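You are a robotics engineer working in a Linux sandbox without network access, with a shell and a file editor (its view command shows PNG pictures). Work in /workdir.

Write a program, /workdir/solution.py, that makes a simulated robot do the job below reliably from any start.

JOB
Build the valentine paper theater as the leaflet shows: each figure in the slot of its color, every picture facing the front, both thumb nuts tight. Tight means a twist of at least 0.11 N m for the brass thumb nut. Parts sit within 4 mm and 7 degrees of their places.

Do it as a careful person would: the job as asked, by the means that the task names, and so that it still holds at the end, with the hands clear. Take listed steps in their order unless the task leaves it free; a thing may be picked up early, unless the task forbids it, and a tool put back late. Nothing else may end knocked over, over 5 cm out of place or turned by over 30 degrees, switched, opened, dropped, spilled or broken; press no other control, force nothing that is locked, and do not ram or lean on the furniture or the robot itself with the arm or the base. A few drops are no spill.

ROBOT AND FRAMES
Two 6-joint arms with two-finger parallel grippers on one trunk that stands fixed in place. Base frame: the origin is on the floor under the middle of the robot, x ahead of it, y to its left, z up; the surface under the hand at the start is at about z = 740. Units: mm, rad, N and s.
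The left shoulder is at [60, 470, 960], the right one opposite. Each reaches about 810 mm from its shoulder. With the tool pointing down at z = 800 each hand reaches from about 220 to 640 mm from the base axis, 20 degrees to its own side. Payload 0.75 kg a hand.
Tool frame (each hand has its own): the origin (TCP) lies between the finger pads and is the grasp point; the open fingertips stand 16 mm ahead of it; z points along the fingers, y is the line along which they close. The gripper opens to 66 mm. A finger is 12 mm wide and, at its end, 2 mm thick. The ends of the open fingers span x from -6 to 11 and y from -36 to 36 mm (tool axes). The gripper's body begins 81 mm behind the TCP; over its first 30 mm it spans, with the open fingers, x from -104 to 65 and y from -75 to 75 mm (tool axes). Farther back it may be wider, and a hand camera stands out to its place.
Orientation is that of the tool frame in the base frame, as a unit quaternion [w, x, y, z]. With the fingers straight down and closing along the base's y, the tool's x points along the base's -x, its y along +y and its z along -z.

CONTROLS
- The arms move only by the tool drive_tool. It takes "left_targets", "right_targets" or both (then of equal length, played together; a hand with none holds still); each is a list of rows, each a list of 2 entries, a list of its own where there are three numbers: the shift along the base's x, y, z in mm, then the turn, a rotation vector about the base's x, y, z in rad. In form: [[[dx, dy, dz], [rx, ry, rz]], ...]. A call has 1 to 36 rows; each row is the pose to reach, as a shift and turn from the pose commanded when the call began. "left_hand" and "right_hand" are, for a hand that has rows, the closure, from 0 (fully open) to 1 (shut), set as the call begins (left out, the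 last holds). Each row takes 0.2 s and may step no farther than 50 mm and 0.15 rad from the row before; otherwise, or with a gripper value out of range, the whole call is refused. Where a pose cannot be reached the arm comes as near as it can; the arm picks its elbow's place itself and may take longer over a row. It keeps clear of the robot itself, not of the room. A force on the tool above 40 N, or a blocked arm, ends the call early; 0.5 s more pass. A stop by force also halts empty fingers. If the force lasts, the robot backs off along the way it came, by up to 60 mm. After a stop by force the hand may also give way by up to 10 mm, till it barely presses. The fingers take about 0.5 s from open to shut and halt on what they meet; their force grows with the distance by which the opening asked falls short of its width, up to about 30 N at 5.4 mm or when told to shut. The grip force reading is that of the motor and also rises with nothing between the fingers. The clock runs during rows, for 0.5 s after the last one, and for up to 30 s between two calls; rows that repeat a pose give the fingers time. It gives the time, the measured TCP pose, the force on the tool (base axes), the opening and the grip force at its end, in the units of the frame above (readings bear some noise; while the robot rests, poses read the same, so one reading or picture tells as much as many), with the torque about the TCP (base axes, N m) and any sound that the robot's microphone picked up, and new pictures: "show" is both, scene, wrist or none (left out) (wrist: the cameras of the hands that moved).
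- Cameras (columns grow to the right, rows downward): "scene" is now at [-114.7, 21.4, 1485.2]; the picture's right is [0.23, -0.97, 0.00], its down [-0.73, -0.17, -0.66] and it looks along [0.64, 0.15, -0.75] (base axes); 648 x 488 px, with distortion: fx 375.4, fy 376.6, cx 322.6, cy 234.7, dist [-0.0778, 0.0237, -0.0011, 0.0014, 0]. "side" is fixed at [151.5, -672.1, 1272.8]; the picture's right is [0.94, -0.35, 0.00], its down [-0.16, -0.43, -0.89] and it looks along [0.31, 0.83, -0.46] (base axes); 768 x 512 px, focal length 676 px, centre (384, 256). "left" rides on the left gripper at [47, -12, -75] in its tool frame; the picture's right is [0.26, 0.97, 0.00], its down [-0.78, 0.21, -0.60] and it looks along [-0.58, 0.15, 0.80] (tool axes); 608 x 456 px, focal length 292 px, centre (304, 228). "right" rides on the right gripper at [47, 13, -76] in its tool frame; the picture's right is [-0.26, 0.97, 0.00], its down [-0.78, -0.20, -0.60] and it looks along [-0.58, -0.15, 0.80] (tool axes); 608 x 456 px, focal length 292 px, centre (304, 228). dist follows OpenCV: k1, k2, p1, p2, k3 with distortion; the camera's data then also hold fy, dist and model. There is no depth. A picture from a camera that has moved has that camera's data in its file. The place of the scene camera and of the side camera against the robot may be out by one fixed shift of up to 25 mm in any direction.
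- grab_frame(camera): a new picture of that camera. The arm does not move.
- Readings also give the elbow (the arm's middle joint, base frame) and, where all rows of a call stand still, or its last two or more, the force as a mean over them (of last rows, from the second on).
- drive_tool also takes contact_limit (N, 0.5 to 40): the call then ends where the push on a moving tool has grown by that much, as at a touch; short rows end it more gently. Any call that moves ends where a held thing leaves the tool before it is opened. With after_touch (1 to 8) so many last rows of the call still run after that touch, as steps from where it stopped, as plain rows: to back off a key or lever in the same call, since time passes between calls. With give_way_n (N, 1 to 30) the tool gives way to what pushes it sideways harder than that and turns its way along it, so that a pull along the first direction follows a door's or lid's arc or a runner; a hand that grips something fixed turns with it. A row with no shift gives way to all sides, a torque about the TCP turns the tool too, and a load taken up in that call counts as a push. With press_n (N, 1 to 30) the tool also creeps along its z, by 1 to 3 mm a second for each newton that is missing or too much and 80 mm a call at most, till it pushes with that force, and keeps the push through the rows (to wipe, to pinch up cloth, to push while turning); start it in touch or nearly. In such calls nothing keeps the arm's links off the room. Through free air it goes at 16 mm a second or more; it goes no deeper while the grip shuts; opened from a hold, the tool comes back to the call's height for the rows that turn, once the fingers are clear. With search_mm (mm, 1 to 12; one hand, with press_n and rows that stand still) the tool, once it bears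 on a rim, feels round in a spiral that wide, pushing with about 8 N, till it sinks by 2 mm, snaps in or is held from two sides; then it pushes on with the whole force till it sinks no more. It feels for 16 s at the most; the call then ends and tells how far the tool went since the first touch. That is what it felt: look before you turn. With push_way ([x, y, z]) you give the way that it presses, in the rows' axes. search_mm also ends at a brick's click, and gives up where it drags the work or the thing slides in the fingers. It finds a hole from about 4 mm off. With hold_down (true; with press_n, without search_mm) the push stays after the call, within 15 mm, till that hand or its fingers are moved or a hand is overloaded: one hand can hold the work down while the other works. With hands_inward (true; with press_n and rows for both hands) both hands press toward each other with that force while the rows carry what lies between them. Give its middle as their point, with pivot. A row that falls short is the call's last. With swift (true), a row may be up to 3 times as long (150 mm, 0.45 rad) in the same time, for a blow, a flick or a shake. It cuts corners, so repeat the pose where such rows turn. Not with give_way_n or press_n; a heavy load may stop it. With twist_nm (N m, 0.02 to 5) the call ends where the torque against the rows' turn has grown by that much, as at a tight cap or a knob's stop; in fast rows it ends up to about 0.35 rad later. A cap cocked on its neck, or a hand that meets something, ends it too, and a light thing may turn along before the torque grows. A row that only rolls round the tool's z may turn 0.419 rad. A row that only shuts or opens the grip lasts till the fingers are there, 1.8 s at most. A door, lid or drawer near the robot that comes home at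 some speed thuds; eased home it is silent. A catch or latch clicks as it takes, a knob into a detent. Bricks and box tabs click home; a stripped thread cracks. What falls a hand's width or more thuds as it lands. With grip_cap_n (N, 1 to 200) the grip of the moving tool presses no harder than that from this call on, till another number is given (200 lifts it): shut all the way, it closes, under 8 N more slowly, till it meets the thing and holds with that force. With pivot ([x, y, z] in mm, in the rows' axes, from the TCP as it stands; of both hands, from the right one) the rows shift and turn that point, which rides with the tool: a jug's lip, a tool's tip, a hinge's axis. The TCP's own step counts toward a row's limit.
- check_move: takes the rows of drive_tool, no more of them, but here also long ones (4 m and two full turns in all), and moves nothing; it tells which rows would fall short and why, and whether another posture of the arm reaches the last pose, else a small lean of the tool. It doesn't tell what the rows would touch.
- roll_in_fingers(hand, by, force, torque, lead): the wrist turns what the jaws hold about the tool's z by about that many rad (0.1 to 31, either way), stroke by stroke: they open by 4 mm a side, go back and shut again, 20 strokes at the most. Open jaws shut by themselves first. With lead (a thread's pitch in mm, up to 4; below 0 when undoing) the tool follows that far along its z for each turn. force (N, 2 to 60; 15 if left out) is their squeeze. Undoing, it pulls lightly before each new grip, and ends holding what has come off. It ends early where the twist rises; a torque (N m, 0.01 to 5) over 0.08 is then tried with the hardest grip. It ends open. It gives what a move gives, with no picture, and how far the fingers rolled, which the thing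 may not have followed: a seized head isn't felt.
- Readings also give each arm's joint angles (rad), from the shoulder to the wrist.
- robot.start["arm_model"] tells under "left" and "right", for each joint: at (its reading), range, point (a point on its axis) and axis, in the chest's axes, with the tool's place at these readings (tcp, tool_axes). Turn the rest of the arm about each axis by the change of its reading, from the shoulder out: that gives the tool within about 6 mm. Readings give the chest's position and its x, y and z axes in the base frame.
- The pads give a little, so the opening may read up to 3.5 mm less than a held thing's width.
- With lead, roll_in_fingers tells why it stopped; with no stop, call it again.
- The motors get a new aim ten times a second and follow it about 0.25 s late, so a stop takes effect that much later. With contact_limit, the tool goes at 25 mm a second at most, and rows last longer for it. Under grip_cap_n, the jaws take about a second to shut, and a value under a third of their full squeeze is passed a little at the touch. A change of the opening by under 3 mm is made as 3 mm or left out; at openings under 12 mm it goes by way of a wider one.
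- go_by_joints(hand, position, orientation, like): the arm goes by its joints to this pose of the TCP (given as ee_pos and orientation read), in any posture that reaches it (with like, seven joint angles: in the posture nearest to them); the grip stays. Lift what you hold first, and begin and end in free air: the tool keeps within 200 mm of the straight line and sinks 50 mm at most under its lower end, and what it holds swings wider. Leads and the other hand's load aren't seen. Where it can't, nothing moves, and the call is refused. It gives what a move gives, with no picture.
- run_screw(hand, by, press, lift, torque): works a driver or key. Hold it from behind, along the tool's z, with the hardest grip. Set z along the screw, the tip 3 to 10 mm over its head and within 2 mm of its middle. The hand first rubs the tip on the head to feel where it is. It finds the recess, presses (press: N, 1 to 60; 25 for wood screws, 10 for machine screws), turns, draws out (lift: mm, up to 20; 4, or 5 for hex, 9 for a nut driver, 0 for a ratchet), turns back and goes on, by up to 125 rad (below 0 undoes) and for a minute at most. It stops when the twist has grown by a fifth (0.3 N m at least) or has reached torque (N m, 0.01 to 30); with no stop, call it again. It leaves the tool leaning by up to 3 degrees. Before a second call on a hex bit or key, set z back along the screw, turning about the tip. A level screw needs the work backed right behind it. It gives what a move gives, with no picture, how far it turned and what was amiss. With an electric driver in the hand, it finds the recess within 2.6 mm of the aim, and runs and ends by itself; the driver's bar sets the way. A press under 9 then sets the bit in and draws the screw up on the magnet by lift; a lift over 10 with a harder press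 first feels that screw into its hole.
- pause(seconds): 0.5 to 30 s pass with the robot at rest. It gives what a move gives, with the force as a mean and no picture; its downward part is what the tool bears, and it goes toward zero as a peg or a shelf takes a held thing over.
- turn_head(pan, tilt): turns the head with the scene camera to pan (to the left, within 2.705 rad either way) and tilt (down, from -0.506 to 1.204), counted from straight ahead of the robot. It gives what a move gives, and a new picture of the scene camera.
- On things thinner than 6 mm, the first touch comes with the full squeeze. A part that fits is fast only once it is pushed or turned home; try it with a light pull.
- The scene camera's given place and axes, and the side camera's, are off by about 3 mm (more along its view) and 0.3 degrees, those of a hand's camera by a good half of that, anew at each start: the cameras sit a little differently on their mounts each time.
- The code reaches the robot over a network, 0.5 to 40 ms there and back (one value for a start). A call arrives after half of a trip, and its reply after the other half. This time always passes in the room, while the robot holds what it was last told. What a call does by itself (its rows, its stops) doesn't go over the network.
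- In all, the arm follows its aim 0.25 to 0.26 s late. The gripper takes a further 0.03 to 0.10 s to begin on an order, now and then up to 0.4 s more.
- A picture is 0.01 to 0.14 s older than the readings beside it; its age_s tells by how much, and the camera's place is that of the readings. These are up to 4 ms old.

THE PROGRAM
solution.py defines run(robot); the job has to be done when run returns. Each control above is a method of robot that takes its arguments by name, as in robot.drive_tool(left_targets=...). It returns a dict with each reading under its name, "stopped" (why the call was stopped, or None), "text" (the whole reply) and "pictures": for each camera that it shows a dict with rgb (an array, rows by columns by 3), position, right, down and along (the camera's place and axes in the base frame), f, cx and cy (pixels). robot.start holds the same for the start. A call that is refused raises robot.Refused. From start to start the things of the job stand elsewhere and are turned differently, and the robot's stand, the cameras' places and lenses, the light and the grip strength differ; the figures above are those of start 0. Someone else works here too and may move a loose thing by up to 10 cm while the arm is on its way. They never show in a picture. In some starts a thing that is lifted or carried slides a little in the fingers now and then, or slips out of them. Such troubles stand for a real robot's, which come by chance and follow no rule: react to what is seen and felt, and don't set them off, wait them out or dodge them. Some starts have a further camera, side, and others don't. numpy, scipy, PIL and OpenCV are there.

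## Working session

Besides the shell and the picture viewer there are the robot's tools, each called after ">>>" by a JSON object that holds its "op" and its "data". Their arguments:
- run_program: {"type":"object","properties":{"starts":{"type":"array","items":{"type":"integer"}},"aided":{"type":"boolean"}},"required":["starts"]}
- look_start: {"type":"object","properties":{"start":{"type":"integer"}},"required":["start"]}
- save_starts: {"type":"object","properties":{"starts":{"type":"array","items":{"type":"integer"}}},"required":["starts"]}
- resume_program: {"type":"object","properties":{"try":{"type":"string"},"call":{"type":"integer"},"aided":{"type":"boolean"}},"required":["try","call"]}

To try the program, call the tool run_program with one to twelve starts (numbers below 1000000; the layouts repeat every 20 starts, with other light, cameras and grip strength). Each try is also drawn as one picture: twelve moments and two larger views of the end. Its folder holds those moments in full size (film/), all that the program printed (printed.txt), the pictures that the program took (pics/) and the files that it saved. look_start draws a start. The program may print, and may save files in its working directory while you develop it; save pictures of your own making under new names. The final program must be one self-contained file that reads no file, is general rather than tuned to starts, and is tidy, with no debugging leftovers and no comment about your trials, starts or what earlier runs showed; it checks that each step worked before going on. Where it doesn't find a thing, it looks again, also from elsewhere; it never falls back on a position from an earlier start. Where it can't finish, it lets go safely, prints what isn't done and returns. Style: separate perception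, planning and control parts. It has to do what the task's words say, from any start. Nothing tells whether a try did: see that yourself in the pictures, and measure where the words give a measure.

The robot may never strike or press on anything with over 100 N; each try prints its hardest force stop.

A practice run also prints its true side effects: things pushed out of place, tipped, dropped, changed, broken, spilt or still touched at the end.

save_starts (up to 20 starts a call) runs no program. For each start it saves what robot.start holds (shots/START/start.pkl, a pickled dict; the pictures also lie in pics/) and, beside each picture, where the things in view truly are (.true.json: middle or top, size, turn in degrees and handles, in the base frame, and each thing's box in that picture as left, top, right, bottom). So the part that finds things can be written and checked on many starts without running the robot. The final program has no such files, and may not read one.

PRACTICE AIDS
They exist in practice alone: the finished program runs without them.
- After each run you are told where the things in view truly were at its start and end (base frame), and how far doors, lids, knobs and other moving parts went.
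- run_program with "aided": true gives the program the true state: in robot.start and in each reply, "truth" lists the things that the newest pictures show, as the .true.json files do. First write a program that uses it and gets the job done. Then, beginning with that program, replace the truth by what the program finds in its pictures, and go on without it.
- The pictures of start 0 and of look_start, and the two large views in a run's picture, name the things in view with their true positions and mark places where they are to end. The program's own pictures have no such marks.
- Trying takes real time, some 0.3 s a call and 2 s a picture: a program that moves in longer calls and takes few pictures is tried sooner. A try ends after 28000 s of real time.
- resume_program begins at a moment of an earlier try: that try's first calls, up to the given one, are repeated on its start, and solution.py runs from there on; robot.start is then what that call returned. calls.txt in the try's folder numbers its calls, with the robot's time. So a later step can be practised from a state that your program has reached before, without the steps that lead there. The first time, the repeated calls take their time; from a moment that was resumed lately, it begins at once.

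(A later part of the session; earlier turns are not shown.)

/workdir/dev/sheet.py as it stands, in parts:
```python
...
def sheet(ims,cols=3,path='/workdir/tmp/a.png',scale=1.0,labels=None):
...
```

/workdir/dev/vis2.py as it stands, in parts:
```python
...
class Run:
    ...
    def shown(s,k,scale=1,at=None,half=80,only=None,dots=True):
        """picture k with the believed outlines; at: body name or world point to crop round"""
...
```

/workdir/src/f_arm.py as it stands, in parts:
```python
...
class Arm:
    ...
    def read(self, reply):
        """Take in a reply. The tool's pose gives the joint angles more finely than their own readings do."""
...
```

```bash
cd /workdir; cat src/i_jobs.py src/j_hand.py
```

```text
# ============================================================================
# Planning: the leaflet's steps, the grips for them, and where the stage stands
# ============================================================================

PAD = np.array([3.0, 0.0, 8.0])
APPROACH, HOVER = 40.0, 12.0

Grip = namedtuple("Grip", "arm tool cost sweep", defaults=[0.0])
Solid = namedtuple("Solid", "shape pose")


def grip_at(point, rotation):
    """The tool pose that has the middle of its pads at this point."""
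    return pose(point, rotation) @ pose(-PAD)


def grip_over(point, rotation, floor):
    """The same, drawn back along the fingers until their tips end at this height."""
    tool = grip_at(point, rotation)
    lowest = apply(tool, [(-3, 0, 16.7), (8.6, 0, 16.7)])[:, 2].min()
    return tool @ pose(EZ * (floor - lowest) / rotation[2, 2])


def askew(tool, degrees):
    """The pose turned about its pads, out of the plane of what they hold."""
    return tool @ pose(PAD, turn(EX * degrees * DEG)) @ pose(-PAD)


def from_side(side, degrees):
    """Closing along x, leaning in from the arm's side."""
    return leaning(-side * np.pi / 2, degrees * DEG, -side * np.pi / 2)


def from_front(degrees):
    """Closing along y, leaning away from the robot."""
    return leaning(0, degrees * DEG, 0)


def card_grips(arm, height, offsets, flipped):
    return [Grip(arm, grip_at((0, arm.side * offset, height), from_side(arm.side, tilt) @ turn(EZ * np.pi * flip)),
                 ((tilt - 30) / 25) ** 2 + (offset / 60) ** 2 + 0.2 * (flip != flipped))
            for tilt in range(22, 71, 8) for offset in offsets for flip in (0, 1)]


def wall_grips(arm):
    return [Grip(arm, inverse(wall_pose(arm.side, 0, 0, 0)) @ grip_at((-offset, 0, 108), from_front(tilt)),
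                 ((tilt - 25) / 25) ** 2 + (offset / 40) ** 2) for tilt in range(15, 66, 10) for offset in (0, 20, 36)]


def roof_grips(arm):
    return [Grip(arm, grip_over((0, 0, 16), from_side(arm.side, tilt), ROOF_PLATE + 1.5), ((tilt - 20) / 25) ** 2)
            for tilt in range(10, 51, 10)]


def nut_grips(arm):
    """A leaning hand turns the nut by sweeping round it, so far to either side."""
    return [Grip(arm, grip_over((0, 0, 8), leaning(bearing, tilt * DEG, bearing), 2.5), (tilt / 22) ** 2 + 25 / sweep, sweep * DEG)
            for bearing in -arm.side * np.arange(18, 80, 18) * DEG for tilt in range(0, 49, 8) for sweep in (72, 54, 36)]


def bush_grips(arm):
    """In front of the red flat there is no room for a hand across the card, so it is taken by its edges."""
    return [Grip(arm, pose((0, 0, 18), from_front(tilt)) @ pose((-3, 0, -12)), ((tilt - 50) / 15) ** 2) for tilt in (45, 50, 55, 60)]


def stage_grips(arm, side, wall_stands):
    """The stage is pulled by the front edge of a wall, or before that by the rim beside the wall's slot."""
    if wall_stands:
        return [Grip(arm, grip_at((-42, side * WALL_APART, height), from_front(tilt)), ((tilt - 50) / 25) ** 2 + height / 200)
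                for tilt in (40, 50, 60) for height in (25, 45)]
    return [Grip(arm, grip_over((x, side * 80.1, -2), from_front(tilt), -6), ((tilt - 20) / 25) ** 2 + (x / 40) ** 2)
            for tilt in (10, 20, 30, 40) for x in (2, -16)]


class Job:
    """One part, its seat on the stage, and the grips that can take it there.

    depth: how far it goes down from where it enters. widths: the fingers' opening round it, on it and when they let go.
    play: how far, in mm and degrees, it may sit off. turns: in how many turns about the vertical it looks the same.
    drop: how far over its seat it may be let go. thread: the part of the depth that it has to be screwed down.
    """

    def __init__(self, stage, part, seat, depth, grips, widths, play, facing=EX, host=None, turns=1, drop=0, thread=0):
        self.part, self.seat, self.depth, self.grips, self.play, self.facing = part, seat, depth, grips, play, facing
        self.turns, self.drop, self.thread = turns, drop, thread
        self.open, self.shut, self.loose = widths
        self.base, self.seat_on_base = (host.part, inverse(host.seat) @ seat) if host else (stage, seat)
        self.fits, self.picks = {}, {}

    def seat_pose(self):
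        return self.base.pose @ self.seat_on_base

    def tools(self, grip):
        """The poses of the hand at the seat, on the stage."""
        return [self.seat @ pose(rotation=turn(EZ * angle)) @ grip.tool for angle in {-grip.sweep, 0.0, grip.sweep}]


def leaflet(world):
    """The jobs in the leaflet's order."""
    arms, jobs = world.arms, {}
    card_play = (0.2, 0.2, 0.1), (0.3, 1.5, 0.5)

    def add(name, *details, **more):
        jobs[name] = Job(world.stage, world.parts[name], *details, **more)

    def beside(stand):
        return arms["left" if stand[1] > 0 else "right"]

    for name, (slot, _) in FIGURE_SLOTS.items():
        grips = card_grips(beside(CUT_OUTS[name][0]), world.parts[name].shape.boxes[0, 1, 2] - 13, [0], False)
        add(name, pose((*slot, -TAB)), TAB, grips, (20, 1.8, 14), card_play)
    for name, side in SIDES.items():
        add(name + " wall", wall_pose(side, WALL_MIDDLE, WALL_APART, 0), WALL_TAB, wall_grips(arms[name]), (30, 11, 26),
            ((0.2, 0.2, 0.1), (0.15, 0.1, 0.2)), facing=EY)
    for name, (stand, groove, *_) in FLATS.items():
        grips = card_grips(beside(stand), FLAT_HEIGHT - 6, [0, 20, 40, 55], True)
        add(name, pose((WALL_MIDDLE + groove, 0, 0)), WALL_HEIGHT, grips, (22, 1.8, 12), ((0.3, 0.4, 0.3), 0.15),
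            facing=unit((1, np.sign(stand[1]), 0)), drop=30)
    add("roof", pose((WALL_MIDDLE, 0, WALL_HEIGHT)), STUD_HEIGHT, roof_grips(arms["left"]) + roof_grips(arms["right"]),
        (32, 15.2, 28), ((1, 1, 0.2), (0.1, 0.2, 0.7)), facing=unit((1, 0, 1)), turns=2)
    for name, side in SIDES.items():
        add(name + " nut", pose((WALL_MIDDLE, side * STUD_APART, WALL_HEIGHT + ROOF_PLATE)), STUD_HEIGHT - ROOF_PLATE,
            nut_grips(arms[name]), (42, 23, 38), ((0.2, 0.2, 0.5), 0), turns=20, thread=6)
    add("bush", pose((*BUSH_SLOT, -TAB)), TAB, bush_grips(arms["right"]), (66, 56.4, 66), card_play, facing=EY)
    add("heart", jobs["roof"].seat @ pose(EZ * (ROOF_HEIGHT - TAB)), TAB, card_grips(arms["left"], 46, [9], True),
        (20, 1.8, 14), card_play, host=jobs["roof"])
    return list(jobs.values())


def cheapest(options, terms):
    """The least cost and its option; `terms` yields the parts of an option's cost, the quickest to work out first."""
    best = (np.inf, None)
    for option in options:
        total = 0.0
        for term in terms(option):
            total += term
            if total >= best[0]:
                break
        else:
            best = (total, option)
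    return best


def pinch_cost(clear):
    return max(0.0, 6 / (clear + 3) - 0.4) if clear > 0 else np.inf


def stretch_cost(spare):
    return max(0.0, 1 - spare / 30) if spare > 0 else np.inf


class Planner:
    DRAG_COST = 1.5
    ROOF_REST = pose((BATTEN[0] - 8, 0, BOARD_TOP + 8))
    RIM = np.array([point for point in skin([(z, -58, 58, -86, 86) for z in (-10, 0)], 5) if (abs(point[:2]) == (58, 86)).any()])

    def __init__(self, world):
        self.world, self.jobs = world, leaflet(world)
        places = [pose((x, y, STAGE_TOP), turn(EZ * yaw * DEG))
                  for yaw in range(-36, 37, 12) for y in range(-60, 61, 15) for x in range(-15, 46, 12)]
        self.places = [place for place in places if self.stands_free(place, [world.board])]
        self.roof = next(job for job in self.jobs if job.part.name == "roof")
        self.table = {}

    def built(self, job):
        """What stands on the stage before this job."""
        earlier = self.jobs[:self.jobs.index(job)] if job else self.jobs
        return [Solid(self.world.stage.shape, pose())] + [Solid(one.part.shape, one.seat) for one in earlier]

    def waiting(self, job):
        """What stands round the stage while this job's part is in the hand."""
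        later = self.jobs[self.jobs.index(job) + 1:] if job else []
        return [self.world.table, self.world.board] + [one.part for one in later if one.part not in self.world.unplaced]

    def fit(self, job, grip):
        """The cost of the hand's closeness to the theater, and how far over its seat the part has to be let go."""
        if id(grip) not in job.fits:
            points = np.concatenate([hand_points(grip.arm, tool, job.loose) for tool in job.tools(grip)])
            job.fits[id(grip)] = min((pinch_cost(room(points + EZ * drop, self.built(job), 12) + 1) + drop / 20, drop)
                                     for drop in range(0, job.drop + 1, 5))
        return job.fits[id(grip)]

    def pick(self, job, grip):
        """The cost of taking the part with this grip: which of its like turns is taken, and how askew."""
        def terms(option):
            like, skew = option
            tool = job.part.pose @ like @ askew(grip.tool, skew)
            poses = tool, tool @ pose(-EZ * APPROACH), shifted(tool, EZ * 25)
            yield (skew / 9) ** 2
            yield stretch_cost(min(spare_reach(grip.arm, one) for one in poses))
            points = np.concatenate([arm_points(grip.arm, one, job.open) for one in poses[:2]])
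            yield pinch_cost(room(points[points[:, 2] > BOARD_TOP + 12], self.waiting(job), 12) + 1)

        if id(grip) not in job.picks:
            likes = [pose(rotation=turn(EZ * 2 * np.pi * k / job.turns)) for k in range(job.turns)]
            likes.sort(key=lambda like: abs(grip.arm.joints_to_reach(job.part.pose @ like @ grip.tool)[[3, 5]]).sum())
            skews = sorted(range(-12, 13, 2), key=abs) if job.drop else [0]
            job.picks[id(grip)] = cheapest([(like, skew) for like in likes for skew in skews], terms)
        return job.picks[id(grip)]

    def choose(self, job, stage, margin=0.0):
        """The least cost of a job with the stage at this pose, and the grip for it."""
        def terms(grip):
            yield grip.cost
            tools = [stage @ tool for tool in job.tools(grip)]
            yield np.inf if min(wrist_spare(grip.arm, tool) for tool in tools) < margin else 0
            cost, drop = self.fit(job, grip)
            yield cost
            yield self.pick(job, grip)[0]
            yield stretch_cost(min(spare_reach(grip.arm, shifted(tool, EZ * height))
                                   for tool in tools for height in (drop, job.depth + HOVER)) - margin)
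            points = np.concatenate([arm_points(grip.arm, shifted(tool, EZ * drop), job.loose) for tool in tools])
            yield pinch_cost(room(points, self.waiting(job), 12) - margin / 2)

        return cheapest(sorted(job.grips, key=lambda grip: grip.cost), terms)

    def stands_free(self, stage, others, margin=5.5):
        return room(apply(stage, self.RIM), others, margin + 1) > margin

    def loose(self, job):
        """The parts that lie on the mat until this job is done."""
        return [one.part for one in self.jobs[self.jobs.index(job):] if one.turns > 1 and one.part not in self.world.unplaced]

    def outlook(self, job, roof=None):
        """For this job and each later one, the least cost of all from there on with the stage at each of the places."""
        ahead, result = np.full(len(self.places), self.DRAG_COST), [np.zeros(len(self.places))]
        for one in self.jobs[self.jobs.index(job):][::-1]:
            if one not in self.table:
                self.table[one] = np.array([self.choose(one, place, 4)[0] for place in self.places])
            others = [roof if roof and part.shape is roof.shape else part for part in self.loose(one)]
            free = np.array([self.stands_free(place, others) for place in self.places])
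            ahead = np.where(free, np.minimum(self.table[one], 30), 60) + np.minimum(ahead, ahead.min() + self.DRAG_COST)
            result.insert(0, ahead)
        return result

    def cost_of_staying(self, job, outlook):
        """The least cost of all from this job on, if it is done with the stage where it is."""
        so_far, least = 0.0, np.inf
        for one, later in zip(self.jobs[self.jobs.index(job):], outlook[1:]):
            so_far += self.choose(one, self.world.stage.pose)[0]
            least = min(least, so_far + later.min() + self.DRAG_COST)
            if so_far > least:
                break
        return least

    def pull(self, job, start, goal):
        """The least cost of pulling the stage straight from start to goal before this job, and the grip for it."""
        path = [between(start, goal, part) for part in np.linspace(0, 1, 7)]
        around = self.waiting(job) + ([job.part] if job and job.part not in self.world.unplaced else [])
        if not all(self.stands_free(stage, around[1:], 2) for stage in path[2:]):
            return np.inf, None

        def terms(grip):
            yield grip.cost
            yield stretch_cost(min(spare_reach(grip.arm, stage @ grip.tool) for stage in path))
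            yield pinch_cost(room(hand_points(grip.arm, grip.tool, 22), self.built(job)[1:], 3) + 5)
            points = np.concatenate([arm_points(grip.arm, stage @ grip.tool, 22) for stage in path])
            yield pinch_cost(room(points, around, 12) - 2)

        standing = [solid.shape for solid in self.built(job)]
        return cheapest([grip for arm in self.world.arms.values() for name, side in SIDES.items()
                         for grip in stage_grips(arm, side, self.world.parts[name + " wall"].shape in standing)], terms)

    def first_pull(self, job, goal):
        """The grip and the end of the first of one or two pulls that take the stage to the goal."""
        start = self.world.stage.pose
        cost, grip = self.pull(job, start, goal)
        if cost < 3:
            return grip, goal
        middle = between(start, goal, 0.5)
        for via in sorted(self.places, key=lambda place: np.dot(apart(place, middle), (1, 100)))[:40]:
            first = self.pull(job, start, via)
            if first[0] + self.DRAG_COST < cost and first[0] + self.pull(job, via, goal)[0] + self.DRAG_COST < cost:
                return first[1], via
        return (grip, goal) if grip else None

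    def better_place(self, job):
        """The pull that should come before this job, if any."""
        if self.choose(job, self.world.stage.pose)[0] < 1 and not self.table:
            return None
        outlook = self.outlook(job)
        staying = self.cost_of_staying(job, outlook)
        for k in np.argsort(outlook[0])[:12]:
            if outlook[0][k] + self.DRAG_COST < staying and np.isfinite(self.table[job][k]):
                pull = self.first_pull(job, self.places[k])
                if pull:
                    return pull
        return None

    def roof_is_in_the_way(self, job):
        roof = self.world.parts["roof"]
        if roof not in self.loose(job) or not self.table:
            return False
        return self.outlook(job, Solid(roof.shape, self.ROOF_REST))[0].min() + self.DRAG_COST < self.outlook(job)[0].min()
# ============================================================================
# Control: moving one soft arm to true poses
# ============================================================================

class Lag:
    """How far each joint rests from its command: a bias, a sag under weight, and friction against its last way."""

    def __init__(self):
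        self.terms = np.array([[1, 1.5, 0, 0, 0, 0], [0, 2.5, 3.3, 13, 5, 0],
                               [3.5, 2.5, 3, 2.3, 1.6, 3.3], [0, 1.4, 1.7, 0, 0, 0]]).T * 1e-3
        spread = np.array([[1, 2, 2, 1, 1, 1], [0, 0.7, 1, 6, 6, 0], [2, 2, 2, 1.5, 1.5, 2], [0, 0.7, 0.8, 2, 2, 0]]).T * 1e-3
        self.covariance = spread[:, :, None] ** 2 * np.eye(4)

    @staticmethod
    def factors(weight, way):
        return np.c_[np.ones(6), weight, -way, -way * np.abs(weight)]

    def of(self, weight, way):
        return (self.terms * self.factors(weight, way)).sum(1)

    def learn(self, weight, way, seen, moved):
        factors = self.factors(weight, way)
        self.covariance[:, 0, 0] += 0.0003 ** 2
        along = np.einsum("jab,jb->ja", self.covariance, factors)
        gain = along / ((along * factors).sum(1) + 0.002 ** 2)[:, None] * moved[:, None]
        self.terms += gain * np.clip(seen - self.of(weight, way), -0.01, 0.01)[:, None]
        self.covariance -= gain[:, :, None] * along[:, None, :]


def eased(count):
    """The parts of a move at which its rows end: even steps, and shorter ones at the end."""
    return np.r_[np.arange(1, count), count - 0.35, count - 0.1, count] / count


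class Hand:
    ROW_SHIFT, ROW_TURN, ROWS = 48.0, 0.145, 36

    def __init__(self, robot, world, name):
        self.robot, self.world, self.name, self.arm = robot, world, name, world.arms[name]
        self.lag, self.way = Lag(), np.zeros(6)
        self.aimed = self.arm.joints.copy()
        self.command = self.command_for(self.aimed, self.way)

    @property
    def aim(self):
        return self.arm.pose_at(self.aimed)

    def command_for(self, joints, way):
        return chain(self.arm.side, joints - self.lag.of(weight_on(self.arm.side, joints), way))[0]

    def take_in(self, reply):
        for arm in self.world.arms.values():
            arm.read(reply)
        return reply

    def synchronise(self):
        """Go to the present place by an absolute command, so that the robot's command is known exactly."""
        self.aimed, self.way = self.arm.joints.copy(), np.zeros(6)
        self.command = self.command_for(self.aimed, self.way)
        x, y, z, w = Rotation.from_matrix(self.command[:3, :3]).as_quat()
        try:
            self.take_in(self.robot.go_by_joints(hand=self.name, position=self.command[:3, 3].tolist(), orientation=[w, x, y, z],
                                                 like=np.insert(self.aimed, 2, 0).tolist()))
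        except self.robot.Refused:
            self.command = self.arm.reading

    def send(self, commands, closure=None):
        """Play commanded poses as rows, in as many calls as they need."""
        rows, last, options = [], self.command, {}
        for command in commands:
            shift, angle = apart(last, command)
            count = int(max(shift / self.ROW_SHIFT, angle / self.ROW_TURN)) + 1
            rows += [between(last, command, (k + 1) / count) for k in range(count)]
            last = command
        if closure is not None:
            options[self.name + "_hand"] = float(closure)
        for part in np.array_split(np.array(rows), (len(rows) - 1) // self.ROWS + 1):
            options[self.name + "_targets"] = [[(row[:3, 3] - self.command[:3, 3]).tolist(),
                                                turn_vector(row @ inverse(self.command)).tolist()] for row in part]
            reply = self.take_in(self.robot.drive_tool(**options))
            self.command = part[-1]
            if reply["stopped"] or "out of reach" in reply["text"]:
                say('STOP', self.name, reply["stopped"], reply["text"][:300])  # dev
                self.synchronise()
                raise Trouble("the %s arm stopped: %s" % (self.name, reply["stopped"] or "out of reach"))

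    def follow(self, path, free):
        """Drive through joint angles, given as they should read."""
        commands, before = [], self.arm.joints
        for joints in path:
            self.way = np.clip(self.way + (joints - self.aimed) / 0.0005, -1, 1)
            self.aimed = joints
            commands.append(self.command_for(joints, self.way))
        self.send(commands)
        if free:
            self.lag.learn(self.arm.weight, self.way, self.arm.joints - joints_for(self.arm.side, self.command),
                           (self.arm.joints - before) * self.way > 0.002)

    def swing(self, tool):
        """Go to a pose with all joints turning evenly."""
        start, end = self.aimed, self.arm.joints_to_reach(tool)
        count = int(max(np.abs(end - start) * (600, 600, 450, 300, 300, 300)) / 40) + 1
        self.follow([start + (end - start) * part for part in eased(count)], True)

    def glide(self, *tools, pace=20.0, free=False):
        """Go through poses along straight lines, by so many mm a row."""
        path = []
        for start, end in zip((self.aim,) + tools, tools):
            shift, angle = apart(start, end)
            count = int(max(shift, angle * 250) / pace) + 1
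            parts = eased(count) if end is tools[-1] else np.arange(1, count + 1) / count
            path += [self.arm.joints_to_reach(between(start, end, part)) for part in parts]
        self.follow(path, free)

    def travel(self, tool):
        """Go to a pose over whatever is in between."""
        if np.dot(apart(self.aim, tool), (1, 200)) < 8:
            return self.glide(tool)
        over_start, over_goal = route(self.world, self.arm, self.aim, tool)
        if apart(self.aim, over_start)[0] > 1:
            self.glide(over_start, free=True)
        self.swing(over_goal)
        if apart(over_goal, tool)[0] > 1:
            self.glide(tool, free=True)

    def park(self):
        rest = self.world.trunk.pose @ pose((250, self.arm.side * 340, 1050), DOWN)
        if apart(self.aim, rest)[0] > 15:
            self.travel(rest)

    def settle(self, tool, tolerance=1.0, tries=3):
        """Shift the aim by what is still missing."""
        for _ in range(tries):
            missing = tool[:3, 3] - self.arm.pose[:3, 3]
            if np.linalg.norm(missing) < tolerance:
                break
            self.glide(shifted(self.aim, 0.7 * missing))

    def back_off(self, distance=APPROACH):
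        self.glide(self.aim @ pose(-EZ * distance), pace=8)

    def open_to(self, width):
        if abs(self.arm.opening - width) > 1.5 or not width:
            self.send([self.command] * 3, np.clip(1 - width / 66, 0, 1))

    def picture(self):
        return View(self.robot.grab_frame(camera=self.name)["pictures"][self.name], self.arm.camera)

    def look(self, *doubts):
        return self.world.see(self.picture(), *doubts)
```

```bash
cd /workdir; cat src/k_skills.py src/l_run.py dev/rec.py dev/vis2.py
```

```text
# ============================================================================
# Control: taking a part, setting it in, screwing a nut down, pulling the stage
# ============================================================================

class SlotSearch:
    """Where a slot is likeliest to be against where it is seen, given the spots at which a part did not go in."""

    def __init__(self):
        self.spots = np.stack(np.meshgrid(*[np.arange(-3, 3.1, 0.15)] * 2, indexing="ij"), -1)
        self.weight = np.exp(-(self.spots ** 2).sum(-1) / 1.5) + 0.03

    def missed_at(self, spot):
        self.weight *= 1 - 0.6 * np.exp(-((self.spots - spot) ** 2).sum(-1) / 0.7)

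    def best(self):
        return self.spots.reshape(-1, 2)[np.argmax(cv2.GaussianBlur(self.weight, (0, 0), 4))]


class Handling:
    """One part on its way from where it lies to its seat."""

    PRESS = 4.5

    def __init__(self, crew, job, grip):
        self.world, self.planner, self.job, self.grip, self.part, self.arm = crew.world, crew.planner, job, grip, job.part, grip.arm
        self.hand, self.watcher = crew.hands[grip.arm], crew.hands[crew.world.other(grip.arm)]
        self.offset = np.zeros(3)

    @property
    def pads(self):
        return self.arm.pose @ pose(PAD)

    def take(self):
        part, hand, job = self.part, self.hand, self.job
        like, skew = self.planner.pick(job, self.grip)[1]
        part.rename(like)
        local = askew(self.grip.tool, skew)
        doubt = Doubt(part, (5, 5, 2), (4, 4, 5)) if job.turns > 1 else Doubt(part, 1, 3)
        self.watcher.park()
        hand.open_to(job.open)
        hand.travel(part.pose @ local @ pose(-EZ * APPROACH))
        for distance in (APPROACH / 2, 0):
            seen = hand.look(doubt)
            say('  approach', part.name, np.round(seen[part], 2), agreement(seen))  # dev
            if job.turns > 1 and agreement({part: seen[part]}) < 0.35:
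                hand.back_off(APPROACH - 2 * distance + 20)
                raise Trouble("the %s is not where it was seen" % part.name)
            hand.glide(part.pose @ local @ pose(-EZ * distance), pace=8, free=distance > 0)
        hand.settle(part.pose @ local)
        hand.open_to(0)
        say('  closed', self.arm.opening, six(inverse(local) @ inverse(part.pose) @ self.arm.pose), self.arm.force)  # dev
        if not self.holds():
            hand.open_to(job.open)
            hand.back_off()
            raise Trouble("the fingers did not get the " + part.name)
        self.origin = part.pose
        self.lie_in_pads()
        hand.glide(shifted(hand.aim, EZ * 25), pace=6)

    def holds(self):
        return abs(self.arm.opening - self.job.shut) < 1 + self.job.shut / 12

    def lie_in_pads(self):
        """The pads turn the part into their plane; in that plane it stays where they met it."""
        planned = inverse(self.grip.tool @ pose(PAD))
        off = as_six(inverse(self.pads) @ self.part.pose @ inverse(planned)) * (1, 0, 1, 0, 1, 0)
        self.part.put(self.arm, pose(PAD) @ step(off) @ planned, 0, 0)
        self.part.loosen((0.7, 0.15, 0.7), (0.4, 0.4 if self.grip.sweep else 1.2, 0.4), self.pads)

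    def tool_for(self, height, aside=(0, 0)):
        """The aim that puts the part this high over its seat."""
        return self.job.seat_pose() @ pose(np.r_[aside, height] + self.offset) @ inverse(self.part.state)

    def error(self):
        return (inverse(self.job.seat_pose()) @ self.part.pose)[:3, 3]

    def check_hold(self):
        if not self.holds():
            raise Trouble("the %s left the fingers" % self.part.name)

    def measure(self, unrest=1.0):
        """Look at the held part and the theater with both hands' cameras."""
        self.check_hold()
        tilt = 0 if self.grip.sweep else 1
        self.part.loosen(np.multiply((0.25, 0.05, 0.25), unrest), np.multiply((0.1, 0.7, 0.1), unrest * tilt), self.pads)
        self.world.stage.loosen((0.4, 0.4, 0), (0, 0, 0.3))
        doubts = Doubt(self.world.stage, (4, 4, 0), (0, 0, 3)), Doubt(self.part, (3, 0, 3), (0, 6, 0), self.pads)
        seen = [hand.look(*doubts) for hand in (self.watcher, self.hand)]
        say('  measure', six(inverse(self.job.seat_pose()) @ self.part.pose), 'grip', six(self.part.state @ self.grip.tool), 'F', self.arm.force, *[np.round(s[self.part], 2) for s in seen], *[agreement(s) for s in seen])  # dev
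        return seen

    def bring(self):
        """Carry the part over its seat, and set the other hand to watch."""
        job, world = self.job, self.world
        self.hand.travel(self.tool_for(job.depth + HOVER))
        self.check_hold()
        tools = [world.stage.pose @ shifted(tool, EZ * height) for tool in job.tools(self.grip)
                 for height in (0, job.depth / 2, job.depth + HOVER)]
        busy = np.concatenate([arm_points(self.arm, tool, job.loose) for tool in tools + [tools[0] @ pose(-EZ * APPROACH)]])
        mouth = apply(job.seat_pose(), (0, 0, job.depth + 8))
        self.watcher.open_to(66)
        lookout = viewpoint(world, self.watcher.arm, mouth, busy, world.stage.pose[:3, :3] @ job.facing)
        say('  lookout', None if lookout is None else (lookout @ self.watcher.arm.camera.state)[:3, 3] - mouth)  # dev
        if lookout is not None:
            self.watcher.travel(lookout)
        self.measure(2)

    def lower(self, goal, aim, aside):
        """Lower the part to this height over its seat, unless something holds it up."""
        while self.error()[2] > goal and self.error()[2] - aim < self.PRESS and aim > goal - self.PRESS:
            inside = self.job.depth - self.error()[2]
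            aim -= np.clip(min(inside, aim - goal + 2), 2.5, 25)
            self.hand.glide(self.tool_for(aim, aside), pace=4)
            if inside > 15:
                self.offset[:2] -= 0.5 * (self.error()[:2] - aside)
            say('     lower', aim, self.error(), self.arm.force)  # dev
        return aim

    def insert(self):
        """Dip the part at its slot until it goes in, and push it home."""
        job, hand, search = self.job, self.hand, SlotSearch()
        hand.glide(self.tool_for(job.depth + 5), pace=4, free=True)
        self.measure()
        self.offset -= 0.6 * (self.error() - EZ * (job.depth + 5))
        for attempt in range(40):
            aside, aim = search.best(), job.depth - 3.5
            way_up = [shifted(hand.aim, EZ * 9), self.tool_for(job.depth + 4, aside)] if attempt else []
            hand.glide(*way_up, self.tool_for(aim, aside), pace=3)
            say('    peck', aside, self.error() - EZ * job.depth, self.arm.force)  # dev
            if self.error()[2] < job.depth - 0.8 or attempt % 3 == 0:
                aim = self.lower(job.depth - 2.5, aim, aside)
            if self.error()[2] < job.depth - 2.5:
                goal = max(job.thread, self.planner.fit(job, self.grip)[1]) + 0.3
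                self.lower(goal, aim, aside)
                self.measure()
                if self.error()[2] < goal + 1.5:
                    return
                say('    NOT HOME')  # dev
            elif attempt % 2 == 0 or job.drop:
                self.measure()
            search.missed_at(self.error()[:2])
            self.offset[:2] -= 0.5 * (self.error()[:2] - aside)
        raise Trouble("the %s does not go in" % self.part.name)

    def let_go(self):
        job, hand = self.job, self.hand
        pressed = self.arm.pose[2, 3] - hand.aim[2, 3] + self.offset[2]
        hand.glide(shifted(hand.aim, EZ * np.clip(pressed - 1, 0, self.PRESS)))
        hand.open_to(job.loose)
        self.part.put(job.base, job.seat_on_base, *job.play)
        self.world.stage.loosen((0.7, 0.7, 0), (0, 0, 0.5))
        hand.back_off()
        doubts = Doubt(self.world.stage, (4, 4, 0), (0, 0, 3)), Doubt(self.part, (2, 2, 3 + job.drop / 3), 3)
        seen = [one.look(*doubts) for one in (self.watcher, hand)]
        say('  left', six(inverse(job.seat_pose()) @ self.part.pose), *[np.round(s[self.part], 2) for s in seen], 'stage', six(self.world.stage.pose))  # dev
        return seen


class Screwing:
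    """Turns a nut down its stud, stroke by stroke, from where the hand has set it on."""

    PITCH, TIGHT, SEATING = 1.0, 0.2, 0.08

    def __init__(self, handling):
        self.world, self.job, self.grip, self.hand = handling.world, handling.job, handling.grip, handling.hand
        self.arm, self.nut = self.hand.arm, handling.part
        self.turned, self.running = 0.0, []

    def tool_at(self, angle):
        return self.job.seat_pose() @ pose(EZ * 1.5, turn(EZ * angle)) @ self.grip.tool

    def stroke(self, start):
        """Turn clockwise from this angle to the end of the sweep. Tells whether the nut got tight."""
        angle, firm, stride, pressed = start, 0, 18 * DEG, 1.0
        held, axis = self.hand.aim, self.job.seat_pose()[:3, 3]
        trace = []  # dev
        while angle > -self.grip.sweep + DEG:
            angle -= min(stride, angle + self.grip.sweep)
            self.hand.glide(shifted(turned(held, EZ * (angle - start), axis), -EZ * pressed), pace=30)
            twist = -self.arm.twist / -self.arm.pose[2, 2]
            extra = twist - (np.median(self.running[-20:]) if self.running else twist)
            trace.append((twist, *(inverse(held) @ turned(self.arm.pose, EZ * (start - angle), axis) @ pose(PAD))[:3, 3] - PAD))  # dev
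            firm = firm + 1 if extra > self.TIGHT else 0
            if firm == 2:
                break
            if extra > self.SEATING:
                stride, pressed = 5 * DEG, 3.0
            else:
                stride, pressed = 18 * DEG, 1.0
                self.running.append(twist)
        self.turned += start - angle
        say('    stroke', self.turned / 2 / np.pi, np.array(trace)[:, 0], 'off', np.abs(np.array(trace)[:, 1:]).max(0).round(1), self.arm.opening, self.arm.force)  # dev
        self.angle = angle
        return firm == 2

    def grip_again(self):
        hand, sweep = self.hand, self.grip.sweep
        hand.open_to(self.job.loose)
        height = max(0.0, self.job.thread - self.PITCH * self.turned / (2 * np.pi))
        self.nut.put(self.job.base, self.job.seat_on_base @ pose(EZ * height), (0.2, 0.2, 0.7), 0)
        self.world.stage.loosen((1.5, 1.5, 0), (0, 0, 1))
        count = int((sweep - self.angle) / (18 * DEG)) + 2
        hand.glide(*[self.tool_at(angle) for angle in np.linspace(self.angle, sweep + 4 * DEG, count)[1:]], pace=40)
        seen = hand.look(Doubt(self.world.stage, (6, 6, 0), (0, 0, 6)))
        hand.glide(self.tool_at(sweep), pace=10, free=True)
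        hand.settle(self.tool_at(sweep), 1.3, 2)
        say('    regrip', agreement(seen), 'nut', (inverse(self.job.seat_pose()) @ self.nut.pose)[2, 3], np.round(seen[self.nut], 2), 'stage', six(self.world.stage.pose), (self.arm.pose - self.tool_at(sweep))[:3, 3])  # dev
        hand.open_to(0)
        if abs(self.arm.opening - self.job.shut) > 3:
            raise Trouble("the fingers did not get the " + self.nut.name)

    def run(self):
        tight, before = self.stroke(0.0), False
        while not (tight and before):
            if self.turned > 2 * np.pi * (self.job.thread / self.PITCH + 4):
                raise Trouble("the %s does not get tight" % self.nut.name)
            self.grip_again()
            before, tight = tight, self.stroke(self.grip.sweep)


def pull_stage(crew, grip, goal, tolerance=3.0):
    """Take the stage by its rim or a wall and slide it over the mat."""
    world, hand = crew.world, crew.hands[grip.arm]
    stage, by_rim = world.stage, grip.tool[2, 3] < 15
    doubt = Doubt(stage, (5, 5, 0), (0, 0, 5))
    width = 16 if by_rim else 24
    crew.hands[world.other(grip.arm)].park()
    hand.open_to(width)
    away = pose(EZ * APPROACH) @ grip.tool if by_rim else grip.tool @ pose(-EZ * APPROACH)
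    hand.travel(stage.pose @ away)
    hand.look(doubt)
    near = between(grip.tool, away, 0.3)
    hand.glide(stage.pose @ near, pace=8, free=True)
    hand.look(doubt)
    hand.settle(stage.pose @ near, 0.8)
    for _ in range(5):
        hand.glide(shifted(hand.aim, (stage.pose @ grip.tool - hand.arm.pose)[:3, 3]), pace=4)
        say('  at handle', six(inverse(stage.pose @ grip.tool) @ hand.arm.pose), hand.arm.force)  # dev
        if apart(hand.arm.pose, stage.pose @ grip.tool)[0] < 2.5:
            break
        hand.glide(stage.pose @ near, pace=4)
        hand.look(doubt)
        hand.settle(stage.pose @ near, 0.8)
    hand.open_to(0)
    gripped = abs(hand.arm.opening - 11) < 2.5
    say('  gripped', hand.arm.opening)  # dev
    for _ in range(4 * gripped):
        start, held = stage.pose, inverse(stage.pose) @ hand.arm.pose
        if np.dot(apart(start, goal), (1, 80)) < tolerance:
            break
        count = int(np.dot(apart(start, goal), (1, 150)) / 15) + 1
        slack = hand.aim[:3, 3] - hand.arm.pose[:3, 3]
        hand.glide(*[shifted(between(start, goal, (k + 1) / count) @ held, slack * (1, 1, 0) - EZ) for k in range(count)], pace=7)
        world.slide_stage(hand.arm.pose @ inverse(held), hand.arm.pose[:3, 3])
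        seen = hand.look(doubt), crew.look_from_head(doubt)
        say('  pulled', six(inverse(goal) @ stage.pose), *[agreement(s) for s in seen], hand.arm.force, hand.arm.opening)  # dev
    hand.open_to(width)
    stage.loosen((1, 1, 0), (0, 0, 1))
    hand.glide(stage.pose @ away, pace=6)
    hand.look(doubt)
    say('  stage at', six(stage.pose), truth('stage'))  # dev


# ============================================================================
# The job from start to end
# ============================================================================

class Crew:
    def __init__(self, robot):
        self.robot, self.world = robot, World(robot.start)
        self.hands = {arm: Hand(robot, self.world, name) for name, arm in self.world.arms.items()}
        self.planner = Planner(self.world)

    def head_view(self):
        return View(self.robot.grab_frame(camera="scene")["pictures"]["scene"], self.world.head)

    def look_from_head(self, *doubts):
        return self.world.see(self.head_view(), *doubts)

    def park(self):
        for hand in self.hands.values():
            hand.park()

    def survey(self):
        """Find the board, and learn from a few looks at it how each arm truly stands."""
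        world, pictures = self.world, self.robot.start["pictures"]
        seen = world.find_board(pictures["scene"])[2]
        say('board', agreement(seen), six(world.trunk.pose))  # dev
        for arm, hand in self.hands.items():
            world.calibrate_camera(arm, View(pictures[arm.name], arm.camera))
            hand.synchronise()
        for arm, hand in self.hands.items():
            self.park()
            for tool in (pose((-110, arm.side * 170, 1000), from_front(20)), pose((-60, arm.side * 150, 960), from_front(30)),
                         pose((-50, arm.side * 110, 950), from_side(arm.side, 40))):
                hand.travel(within_reach(arm, tool))
                seen = hand.look()
                say('calibrate', agreement(seen), arm.state[3:9] * 1e3)  # dev
        self.find_loose()

    def find_loose(self):
        world = self.world
        loose = [job.part for job in self.planner.jobs if job.turns > 1 and job.part.parent is None]
        world.unplaced.update(loose)
        self.park()
        view = self.head_view()
        world.see(view, Doubt(world.stage, (30, 30, 0), (0, 0, 15)))
        for part in loose:
            world.find_loose(view, part)
        nuts = [part for part in loose if part.name.endswith("nut")]
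        for nut, place in zip(nuts, sorted((nut.pose for nut in nuts), key=lambda place: -place[1, 3])):
            nut.put(None, place, (2, 2, 0), 0)
        for job in self.planner.jobs:
            job.picks.clear()

    def park_roof(self):
        job = self.planner.roof
        grip = cheapest(job.grips, lambda one: (one.cost, self.planner.pick(job, one)[0],
                                                stretch_cost(spare_reach(one.arm, Planner.ROOF_REST @ one.tool))))[1]
        handling = Handling(self, job, grip)
        handling.take()
        hand, rest = handling.hand, Planner.ROOF_REST @ inverse(job.part.state)
        hand.travel(shifted(rest, EZ * 15))
        hand.settle(shifted(rest, EZ * 15), 1.5)
        hand.glide(shifted(hand.aim, -EZ * 16.5), pace=4)
        hand.open_to(job.open)
        job.part.put(None, Planner.ROOF_REST, (2, 2, 0.3), (0.3, 0.3, 2))
        hand.back_off()
        seen = hand.look(Doubt(job.part, (5, 5, 2), 4))
        say('parked', six(job.part.pose), seen[job.part])  # dev
        job.picks.clear()

    def make_way(self, job):
        for _ in range(5):
            pull = self.planner.better_place(job)
            if self.planner.roof_is_in_the_way(job):
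                say('PARK ROOF')  # dev
                self.park_roof()
            elif pull:
                say('PULL', pull[0].arm.name, six(pull[0].tool), six(pull[1]))  # dev
                pull_stage(self, *pull)
            else:
                break

    def do(self, job):
        self.make_way(job)
        cost, grip = self.planner.choose(job, self.world.stage.pose)
        if grip is None:
            raise Trouble("no hand can bring the %s to its place" % job.part.name)
        say('JOB', job.part.name, grip.arm.name, cost, 'tilt', np.arccos(-grip.tool[2, 2]) / DEG, 'sweep', grip.sweep / DEG, 'drop', self.planner.fit(job, grip)[1], 'skew', self.planner.pick(job, grip)[1][1])  # dev
        handling = Handling(self, job, grip)
        handling.take()
        handling.bring()
        handling.insert()
        if job.thread:
            handling.watcher.park()
            Screwing(handling).run()
        handling.let_go()


def run(robot):
    crew = Crew(robot)
    crew.survey()
    home = crew.world.stage.pose
    for job in crew.planner.jobs:
        crew.do(job)
    for _ in range(3):
        pull = crew.planner.first_pull(None, home)
        if np.dot(apart(crew.world.stage.pose, home), (1, 80)) < 5 or not pull:
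            break
        pull_stage(crew, *pull)
    crew.park()


import pickle, time, sys
np.set_printoptions(precision=2, suppress=True, linewidth=200)
class Rec:
    def __init__(s, robot):
        s.robot = robot; s.start = robot.start; s.Refused = robot.Refused; s.log = []; s.add('start', {}, robot.start)
    def add(s, name, kw, r):
        r = dict(r)
        if r.get('pictures'):
            r['pictures'] = {k: {**p, 'rgb': cv2.imencode('.png', np.ascontiguousarray(p['rgb']))[1]} for k, p in r['pictures'].items()}
        s.log.append((name, kw, r))
    def __getattr__(s, name):
        f = getattr(s.robot, name)
        def call(**kw):
            r = f(**kw); s.add(name, kw, r); return r
        return call
    def save(s):
        pickle.dump(s.log, open('log.pkl', 'wb')); pickle.dump(KEPT, open('views.pkl', 'wb'))
OUT = open('out.txt', 'w'); KEPT = {}
def say(*a):
    print(len(REC.log) - 1, *[round(float(x), 2) if isinstance(x, (float, np.floating)) else x for x in a], file=OUT, flush=True)
def six(p):
    d = as_six(p); return np.r_[d[:3], d[3:] / DEG].round(1)
def keep(view, drawn):
    KEPT[len(REC.log) - 1] = dict(pose=view.pose, bodies={b.name: b.pose for b in drawn})
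def truth(name):
    for _, _, r in REC.log[::-1]:
        t = [t for t in r.get('truth', []) if name in t['name']]
        if t: return t
plain_run = run
def run(robot):
    global REC
    REC = Rec(robot); t = time.process_time()
    try: globals().get('experiment', plain_run)(REC)
    except Exception:
        import traceback; traceback.print_exc(); traceback.print_exc(file=OUT); OUT.flush()
    finally: say('END cpu', time.process_time() - t, 'sim', REC.log[-1][2].get('time')); REC.save()
import sys,pickle,os,glob,time,json
sys.path.insert(0,'/workdir/dev')
from vis import *
exec(load_src())
np.set_printoptions(precision=2,suppress=True,linewidth=200)
QUIET=True
def say(*a):
    if not QUIET: print(*[round(float(x), 2) if isinstance(x, (float, np.floating)) else x for x in a])
def six(p):
    d = as_six(p); return np.r_[d[:3], d[3:] / DEG].round(1)
def keep(*a): pass
def folder(run): return glob.glob(f'/workdir/runs/{run}*')[0]
def load_log(run):
    return pickle.load(open(folder(run)+'/log.pkl','rb'))
def pic(L,k):
    p=dict(list(L[k][2]['pictures'].values())[0]); p['rgb']=cv2.imdecode(p['rgb'],cv2.IMREAD_UNCHANGED); return p
class Cam:
    def __init__(s,p): s.pose=p
class Run:
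    def __init__(s,run,views=None):
        s.L=load_log(run); s.K=pickle.load(open(views or folder(run)+'/views.pkl','rb'))
        st=dict(s.L[0][2]); s.w=World(st); s.B={b.name:b for b in s.w.belief.members if isinstance(b,Body)}
    def view(s,k): return View(pic(s.L,k),Cam(s.K[k]['pose']))
    def shown(s,k,scale=1,at=None,half=80,only=None,dots=True):
        """picture k with the believed outlines; at: body name or world point to crop round"""
        v=s.view(k); P=s.K[k]['bodies']; D=[]
        for n,p in P.items(): b=s.B[n]; b.parent=None; b.state=p; D.append(b)
        E=Edges(v,Drawing(v,D),[b for b in D[1:] if only is None or b.name in only]); E.search(3)
        ag=(E.strength*np.exp(-0.5*(E.offset/0.8)**2)).sum(1)*3
        if not dots: E.pixel=E.pixel[:0]
        crop=None
        if at is not None:
            c=v.project(P[at][:3,3] if isinstance(at,str) else np.array(at,float)); c=np.clip(c,half,np.array([v.width,v.height])-half).astype(int); crop=(c[0]-half,c[1]-half,c[0]+half,c[1]+half)
        return overlay(v,E,ag,scale,crop,flip='scene' not in s.L[k][2]['pictures'])
```

```bash
cd /workdir; ls runs | tail -8; grep -n "JOB bush" -A 28 runs/022_start18/out.txt | cut -c1-230
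```

```text
016_start18
017_start18
018_start18
019_start18
020_start18
021_start18
022_start1
022_start18
312:1008 JOB bush right 1.51 tilt 55.0 sweep 0.0 drop 0 skew 0
313-1012   approach bush [87.    0.66] 0.71
314-1014   approach bush [87.    0.66] 0.69
315-1016   closed 56.4 [ 0.1  0.6  0.1 -0.1  0.  -0. ] [-2.1 -0.8  3.5]
316-1020   lookout None
317-1022   measure [-1.6 -0.1 22.9 -0.2 -1.8  0.1] grip [ 0.8  0.1 -1.1  0.1 -2.1 -0. ] F [-1.5 -5.8  3.5] [0. 0.] [87.   0.5] 0.72 0.65
318-1025   measure [-0.4  0.2 15.2 -0.  -0.6  0.1] grip [ 1.1  0.  -1.5  0.1 -2.5  0. ] F [-2.7 -6.3  2.5] [0. 0.] [83.    0.45] 0.74 0.6
319-1026     peck [-0. -0.] [1.61 1.74 0.96] [-3.6 -5.4  6.4]
320-1027      lower 4.0 [ 2.32  2.18 10.53] [-4.6 -6.8  9.3]
321-1029   measure [ 2.1  2.1 10.8  0.2 -0.9 -0.1] grip [ 1.2  0.1 -1.6  0.2 -2.9 -0.1] F [-4.6 -6.8  9.3] [0. 0.] [88.   0.4] 0.74 0.56
322-1030     peck [-0. -0.] [0.78 1.19 0.93] [-3.3 -6.3  5.5]
323-1031     peck [-0.   -0.15] [ 0.43 -0.24  0.86] [-3.  -6.3  6.6]
324-1033   measure [-0.8 -0.1 11.   0.4  2.7 -0. ] grip [ 0.7  0.  -1.7  0.2  0.2 -0. ] F [-3.  -6.3  6.6] [0. 0.] [85.    0.55] 0.74 0.59
325-1034     peck [ 0.15 -0.15] [0.32 0.07 0.6 ] [-2.3 -7.3  6.3]
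326-1035      lower 4.0 [ 0.7   0.58 10.53] [-3.1 -6.2  7.9]
327-1036     peck [ 0.15 -0.3 ] [0.05 0.08 0.69] [-1.7 -4.5  5.1]
328-1038   measure [-0.6 -0.3 10.7  0.3  0.2  0.1] grip [ 0.6  0.  -1.7  0.2  0.7 -0. ] F [-1.7 -4.5  5.1] [0. 0.] [87.    0.56] 0.73 0.6
329-1039     peck [ 0.3  -0.45] [ 0.04 -1.24  0.57] [-3.3 -7.2  7.1]
330-1040     peck [ 0.3  -0.15] [ 0.29 -0.64  0.63] [-3.3 -7.9  5.9]
331-1041      lower 4.0 [ 0.37  0.3  10.58] [-3.3 -8.2  8.2]
332-1043   measure [ 0.2  0.4 10.6  0.2  0.6  0.4] grip [ 0.3  0.  -1.6  0.2  1.9 -0. ] F [-3.3 -8.2  8.2] [0. 0.] [85.    0.53] 0.72 0.57
333-1044     peck [ 0.6  -0.45] [ 0.53 -0.46  0.64] [-2.8 -6.   6.9]
334-1045     peck [-0.6   0.75] [-0.14  0.42  0.67] [-2.5 -5.9  6.6]
335-1047   measure [-0.4  0.1 10.6  0.  -0.4 -0.1] grip [ 0.3 -0.  -1.7  0.3  1.9 -0. ] F [-2.5 -5.9  6.6] [0. 0.] [84.    0.56] 0.74 0.59
336-1048     peck [-0.6   1.05] [-0.51  0.65  0.27] [-3.5 -6.1  5.9]
337-1049      lower 4.0 [ 0.22  1.53 10.33] [-3.4 -6.9  9.9]
338-1050     peck [ 0.9  -0.45] [0.77 0.49 0.33] [-2.7 -4.4  5.5]
339-1052   measure [ 0.5  0.7 10.7  0.5  0.3  0.2] grip [ 0.1 -0.  -1.7  0.3  2.7  0. ] F [-2.7 -4.4  5.5] [0. 0.] [90.    0.48] 0.74 0.57
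340-1053     peck [ 1.05 -0.6 ] [-0.18 -1.1   0.56] [-3.9 -6.7  6.5]
```

```bash
cd /workdir; cat dev/vis.py dev/replay.py dev/lay.py dev/plans.py; ls runs/022_start18 | head -20; sed -n 1,30p runs/022_start18/printed.txt | cut -c1-200
```

```text
import sys,pickle,os
sys.path.insert(0,'/workdir/dev')
from sheet import *
def load_src(names=None):
    import glob
    src=''
    for f in sorted(glob.glob('/workdir/src/*.py')):
        if names is None or os.path.basename(f)[0] in names: src+=open(f).read()
    return src
def overlay(view,E,agree=None,scale=2,crop=None,flip=True):
    im=cv2.resize(view.rgb,None,fx=scale,fy=scale,interpolation=cv2.INTER_CUBIC)
    for k,p in enumerate(E.pixel):
        q=((p+0.5)*scale-0.5)
        c=(0,255,0) if agree is None or agree[k]>0.5 else (255,0,0)
        cv2.circle(im,(int(q[0]*16),int(q[1]*16)),int(12 if scale<4 else 20),c,-1,cv2.LINE_AA,4)
    if crop: im=im[crop[1]*scale:crop[3]*scale,crop[0]*scale:crop[2]*scale]
    return im[::-1,::-1] if flip else im
def rectify(view,origin,u,v,nu,nv,res):
    a,b=np.meshgrid((np.arange(int(nu*res))+0.5)/res,(np.arange(int(nv*res))+0.5)/res)
    P=np.array(origin,float)+a[...,None]*np.array(u,float)+b[...,None]*np.array(v,float)
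    px=view.project(P.reshape(-1,3)).reshape(a.shape+(2,)).astype(np.float32)
    im=cv2.remap(view.rgb,px[...,0],px[...,1],cv2.INTER_CUBIC)
    ok=cv2.remap((~view.robot).astype(np.uint8),px[...,0],px[...,1],cv2.INTER_NEAREST)
    return im,ok>0
def ticks(im,u0,du,v0,dv,res,every=10):
    im=np.ascontiguousarray(im).copy(); H,W=im.shape[:2]
    for val in range(-1000,1000,every):
        x=(val-u0)*du*res-0.5
        if 0<=x<W-1:
            for y in range(0,H,8): im[y,int(round(x))]=(255,255,0)
            cv2.putText(im,str(val),(int(x)+2,10),0,0.35,(255,255,0),1)
        y=(val-v0)*dv*res-0.5
        if 0<=y<H-1:
            im[int(round(y)),::8]=(255,255,0); cv2.putText(im,str(val),(0,int(y)-2),0,0.35,(255,255,0),1)
    return im
"""python dev/replay.py RUN [solution]: replay a run's logged replies through a solution, in the run's folder"""
import sys,os,glob,pickle,cv2,runpy,time
d=glob.glob(f'/workdir/runs/{sys.argv[1]}*')[0]; sol=sys.argv[2] if len(sys.argv)>2 else d+'/solution.py'
L=pickle.load(open(d+'/log.pkl','rb'))
for n,kw,r in L:
    for p in (r.get('pictures') or {}).values(): p['rgb']=cv2.imdecode(p['rgb'],cv2.IMREAD_UNCHANGED)
class End(BaseException): pass
class Fake:
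    class Refused(Exception): pass
    def __init__(s): s.start=L[0][2]; s.k=0
    def __getattr__(s,name):
        def call(**kw):
            s.k+=1
            if s.k>=len(L): raise End('end of log')
            if L[s.k][0]!=name: raise End(f'diverged at {s.k}: {name} vs {L[s.k][0]}')
            return L[s.k][2]
        return call
os.makedirs('/workdir/tmp/replay',exist_ok=True); os.chdir('/workdir/tmp/replay')
g=runpy.run_path(sol); g['Rec'].save=lambda s: None
t=time.time()
try: g['run'](Fake())
except End as e: print(e)
print('cpu',time.time()-t)
exec(open('/workdir/dev/vis2.py').read())
def layout(k):
    st=pickle.load(open(f'/workdir/shots/{k}/start.pkl','rb')); T=json.load(open(f'/workdir/shots/{k}/pics/000_scene.true.json'))['things']
    for c in('left','right','side'):
        f=f'/workdir/shots/{k}/pics/000_{c}.true.json'
        if os.path.exists(f): T+=[t for t in json.load(open(f))['things'] if not any(u['name']==t['name'] and u['centre']==t['centre'] for u in T)]
    b=[t for t in T if 'board' in t['name']][0]['centre']; w=World(st); w.trunk.put(None,pose((-b[0],-b[1],0)),0,0)
    r=[t for t in T if 'roof' in t['name']][0]
    w.parts['roof'].put(None,pose((r['centre'][0]-b[0],r['centre'][1]-b[1],r['centre'][2]-10),turn(EZ*(r['yaw']+90)*DEG)),0,0)
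    N=sorted([t for t in T if 'nut' in t['name']],key=lambda t:-t['centre'][1])
    for n,t in zip(SIDES,N): w.parts[n+' nut'].put(None,pose((t['centre'][0]-b[0],t['centre'][1]-b[1],748)),0,0)
    w.unplaced=set(); return w,b[:2],T,st
def tilt(g): return round(np.arccos(-g.tool[2,2])/DEG)
exec(open('/workdir/dev/lay.py').read())
for k in eval(sys.argv[1]):
    w,b,T,st=layout(k); P=Planner(w); t=time.time(); out=[]
    for i,j in enumerate(P.jobs):
        for n in range(4):
            p=P.better_place(j)
            if P.roof_is_in_the_way(j):
                w.parts['roof'].put(None,P.ROOF_REST,0,0); out.append('PARK'); P.jobs[10].picks.clear(); continue
            if not p: break
            g,S=p; w.stage.put(None,S,0,0); out.append(f'[{g.arm.name[0]}{np.sign(g.tool[1,3]):+.0f} {tilt(g)}:{S[0,3]:.0f},{S[1,3]:.0f},{heading(S)/DEG:.0f}]')
        c,g=P.choose(j,w.stage.pose); out.append(f'{c:.1f}/{tilt(g)}'+(f'd{P.fit(j,g)[1]}' if P.fit(j,g)[1] else '')+(f's{P.pick(j,g)[1][1]}' if P.pick(j,g)[1][1] else '')+(f'w{g.sweep/DEG:.0f}' if g.sweep else '') if g else '-')
        j.part.put(w.stage,j.seat,0,0)
    out.append('home' if P.first_pull(None,pose(STAGE_HOME)) else 'NOHOME')
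    print(k,b,len(P.places),round(time.time()-t),'s',*out,flush=True)
calls.txt
film
film.png
log.pkl
out.txt
pics
printed.txt
solution.py
views.pkl
Traceback (most recent call last):
  File "solution.py", line 1964, in run
    try: globals().get('experiment', plain_run)(REC)
         ~~~~~~~~~~~~~~~~~~~~~~~~~~~~~~~~~~~~~~^^^^^
  File "solution.py", line 1923, in run
    crew.do(job)
    ~~~~~~~^^^^^
  File "solution.py", line 1911, in do
    handling.insert()
    ~~~~~~~~~~~~~~~^^
  File "solution.py", line 1700, in insert
    raise Trouble("the %s does not go in" % self.part.name)
<run_path>.Trouble: the bush does not go in
```

```bash
cd /workdir; export OMP_NUM_THREADS=1 OPENBLAS_NUM_THREADS=1; rm -f tmp/a.png; cat > tmp/t.py <<'E'
exec(open('/workdir/dev/vis2.py').read())
R=Run('022_start18')
print([k for k in R.K if 1010<k<1050], [(k,list(R.L[k][2]['pictures'])) for k in R.K if 1010<k<1050])
ims=[R.shown(1014,1),R.shown(1033,1)]
ims+= [R.shown(1033,4,at='bush',half=76,dots=False)[:456],R.shown(1033,4,at='bush',half=76)[:456]]
sheet(ims,2)
E
python3 tmp/t.py; cat dev/sheet.py
```

```text
[1012, 1014, 1021, 1022, 1024, 1025, 1028, 1029, 1032, 1033, 1037, 1038, 1042, 1043, 1046, 1047] [(1012, ['right']), (1014, ['right']), (1021, ['left']), (1022, ['right']), (1024, ['left']), (1025, ['right']), (1028, ['left']), (1029, ['right']), (1032, ['left']), (1033, ['right']), (1037, ['left']), (1038, ['right']), (1042, ['left']), (1043, ['right']), (1046, ['left']), (1047, ['right'])]
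import pickle,numpy as np,cv2
def sheet(ims,cols=3,path='/workdir/tmp/a.png',scale=1.0,labels=None):
    out=[]
    for i,im in enumerate(ims):
        im=np.ascontiguousarray(im)
        if scale!=1: im=cv2.resize(im,None,fx=scale,fy=scale,interpolation=cv2.INTER_AREA if scale<1 else cv2.INTER_CUBIC)
        else: im=im.copy()
        if labels is not None: cv2.putText(im,str(labels[i]),(3,16),0,0.55,(255,255,0),2)
        out.append(im)
    h=max(i.shape[0] for i in out); w=max(i.shape[1] for i in out)
    rows=(len(out)+cols-1)//cols
    W=np.zeros((rows*h,cols*w,3),np.uint8)
    for i,im in enumerate(out): W[(i//cols)*h:(i//cols)*h+im.shape[0],(i%cols)*w:(i%cols)*w+im.shape[1]]=im
    cv2.imwrite(path,W[...,::-1])
```

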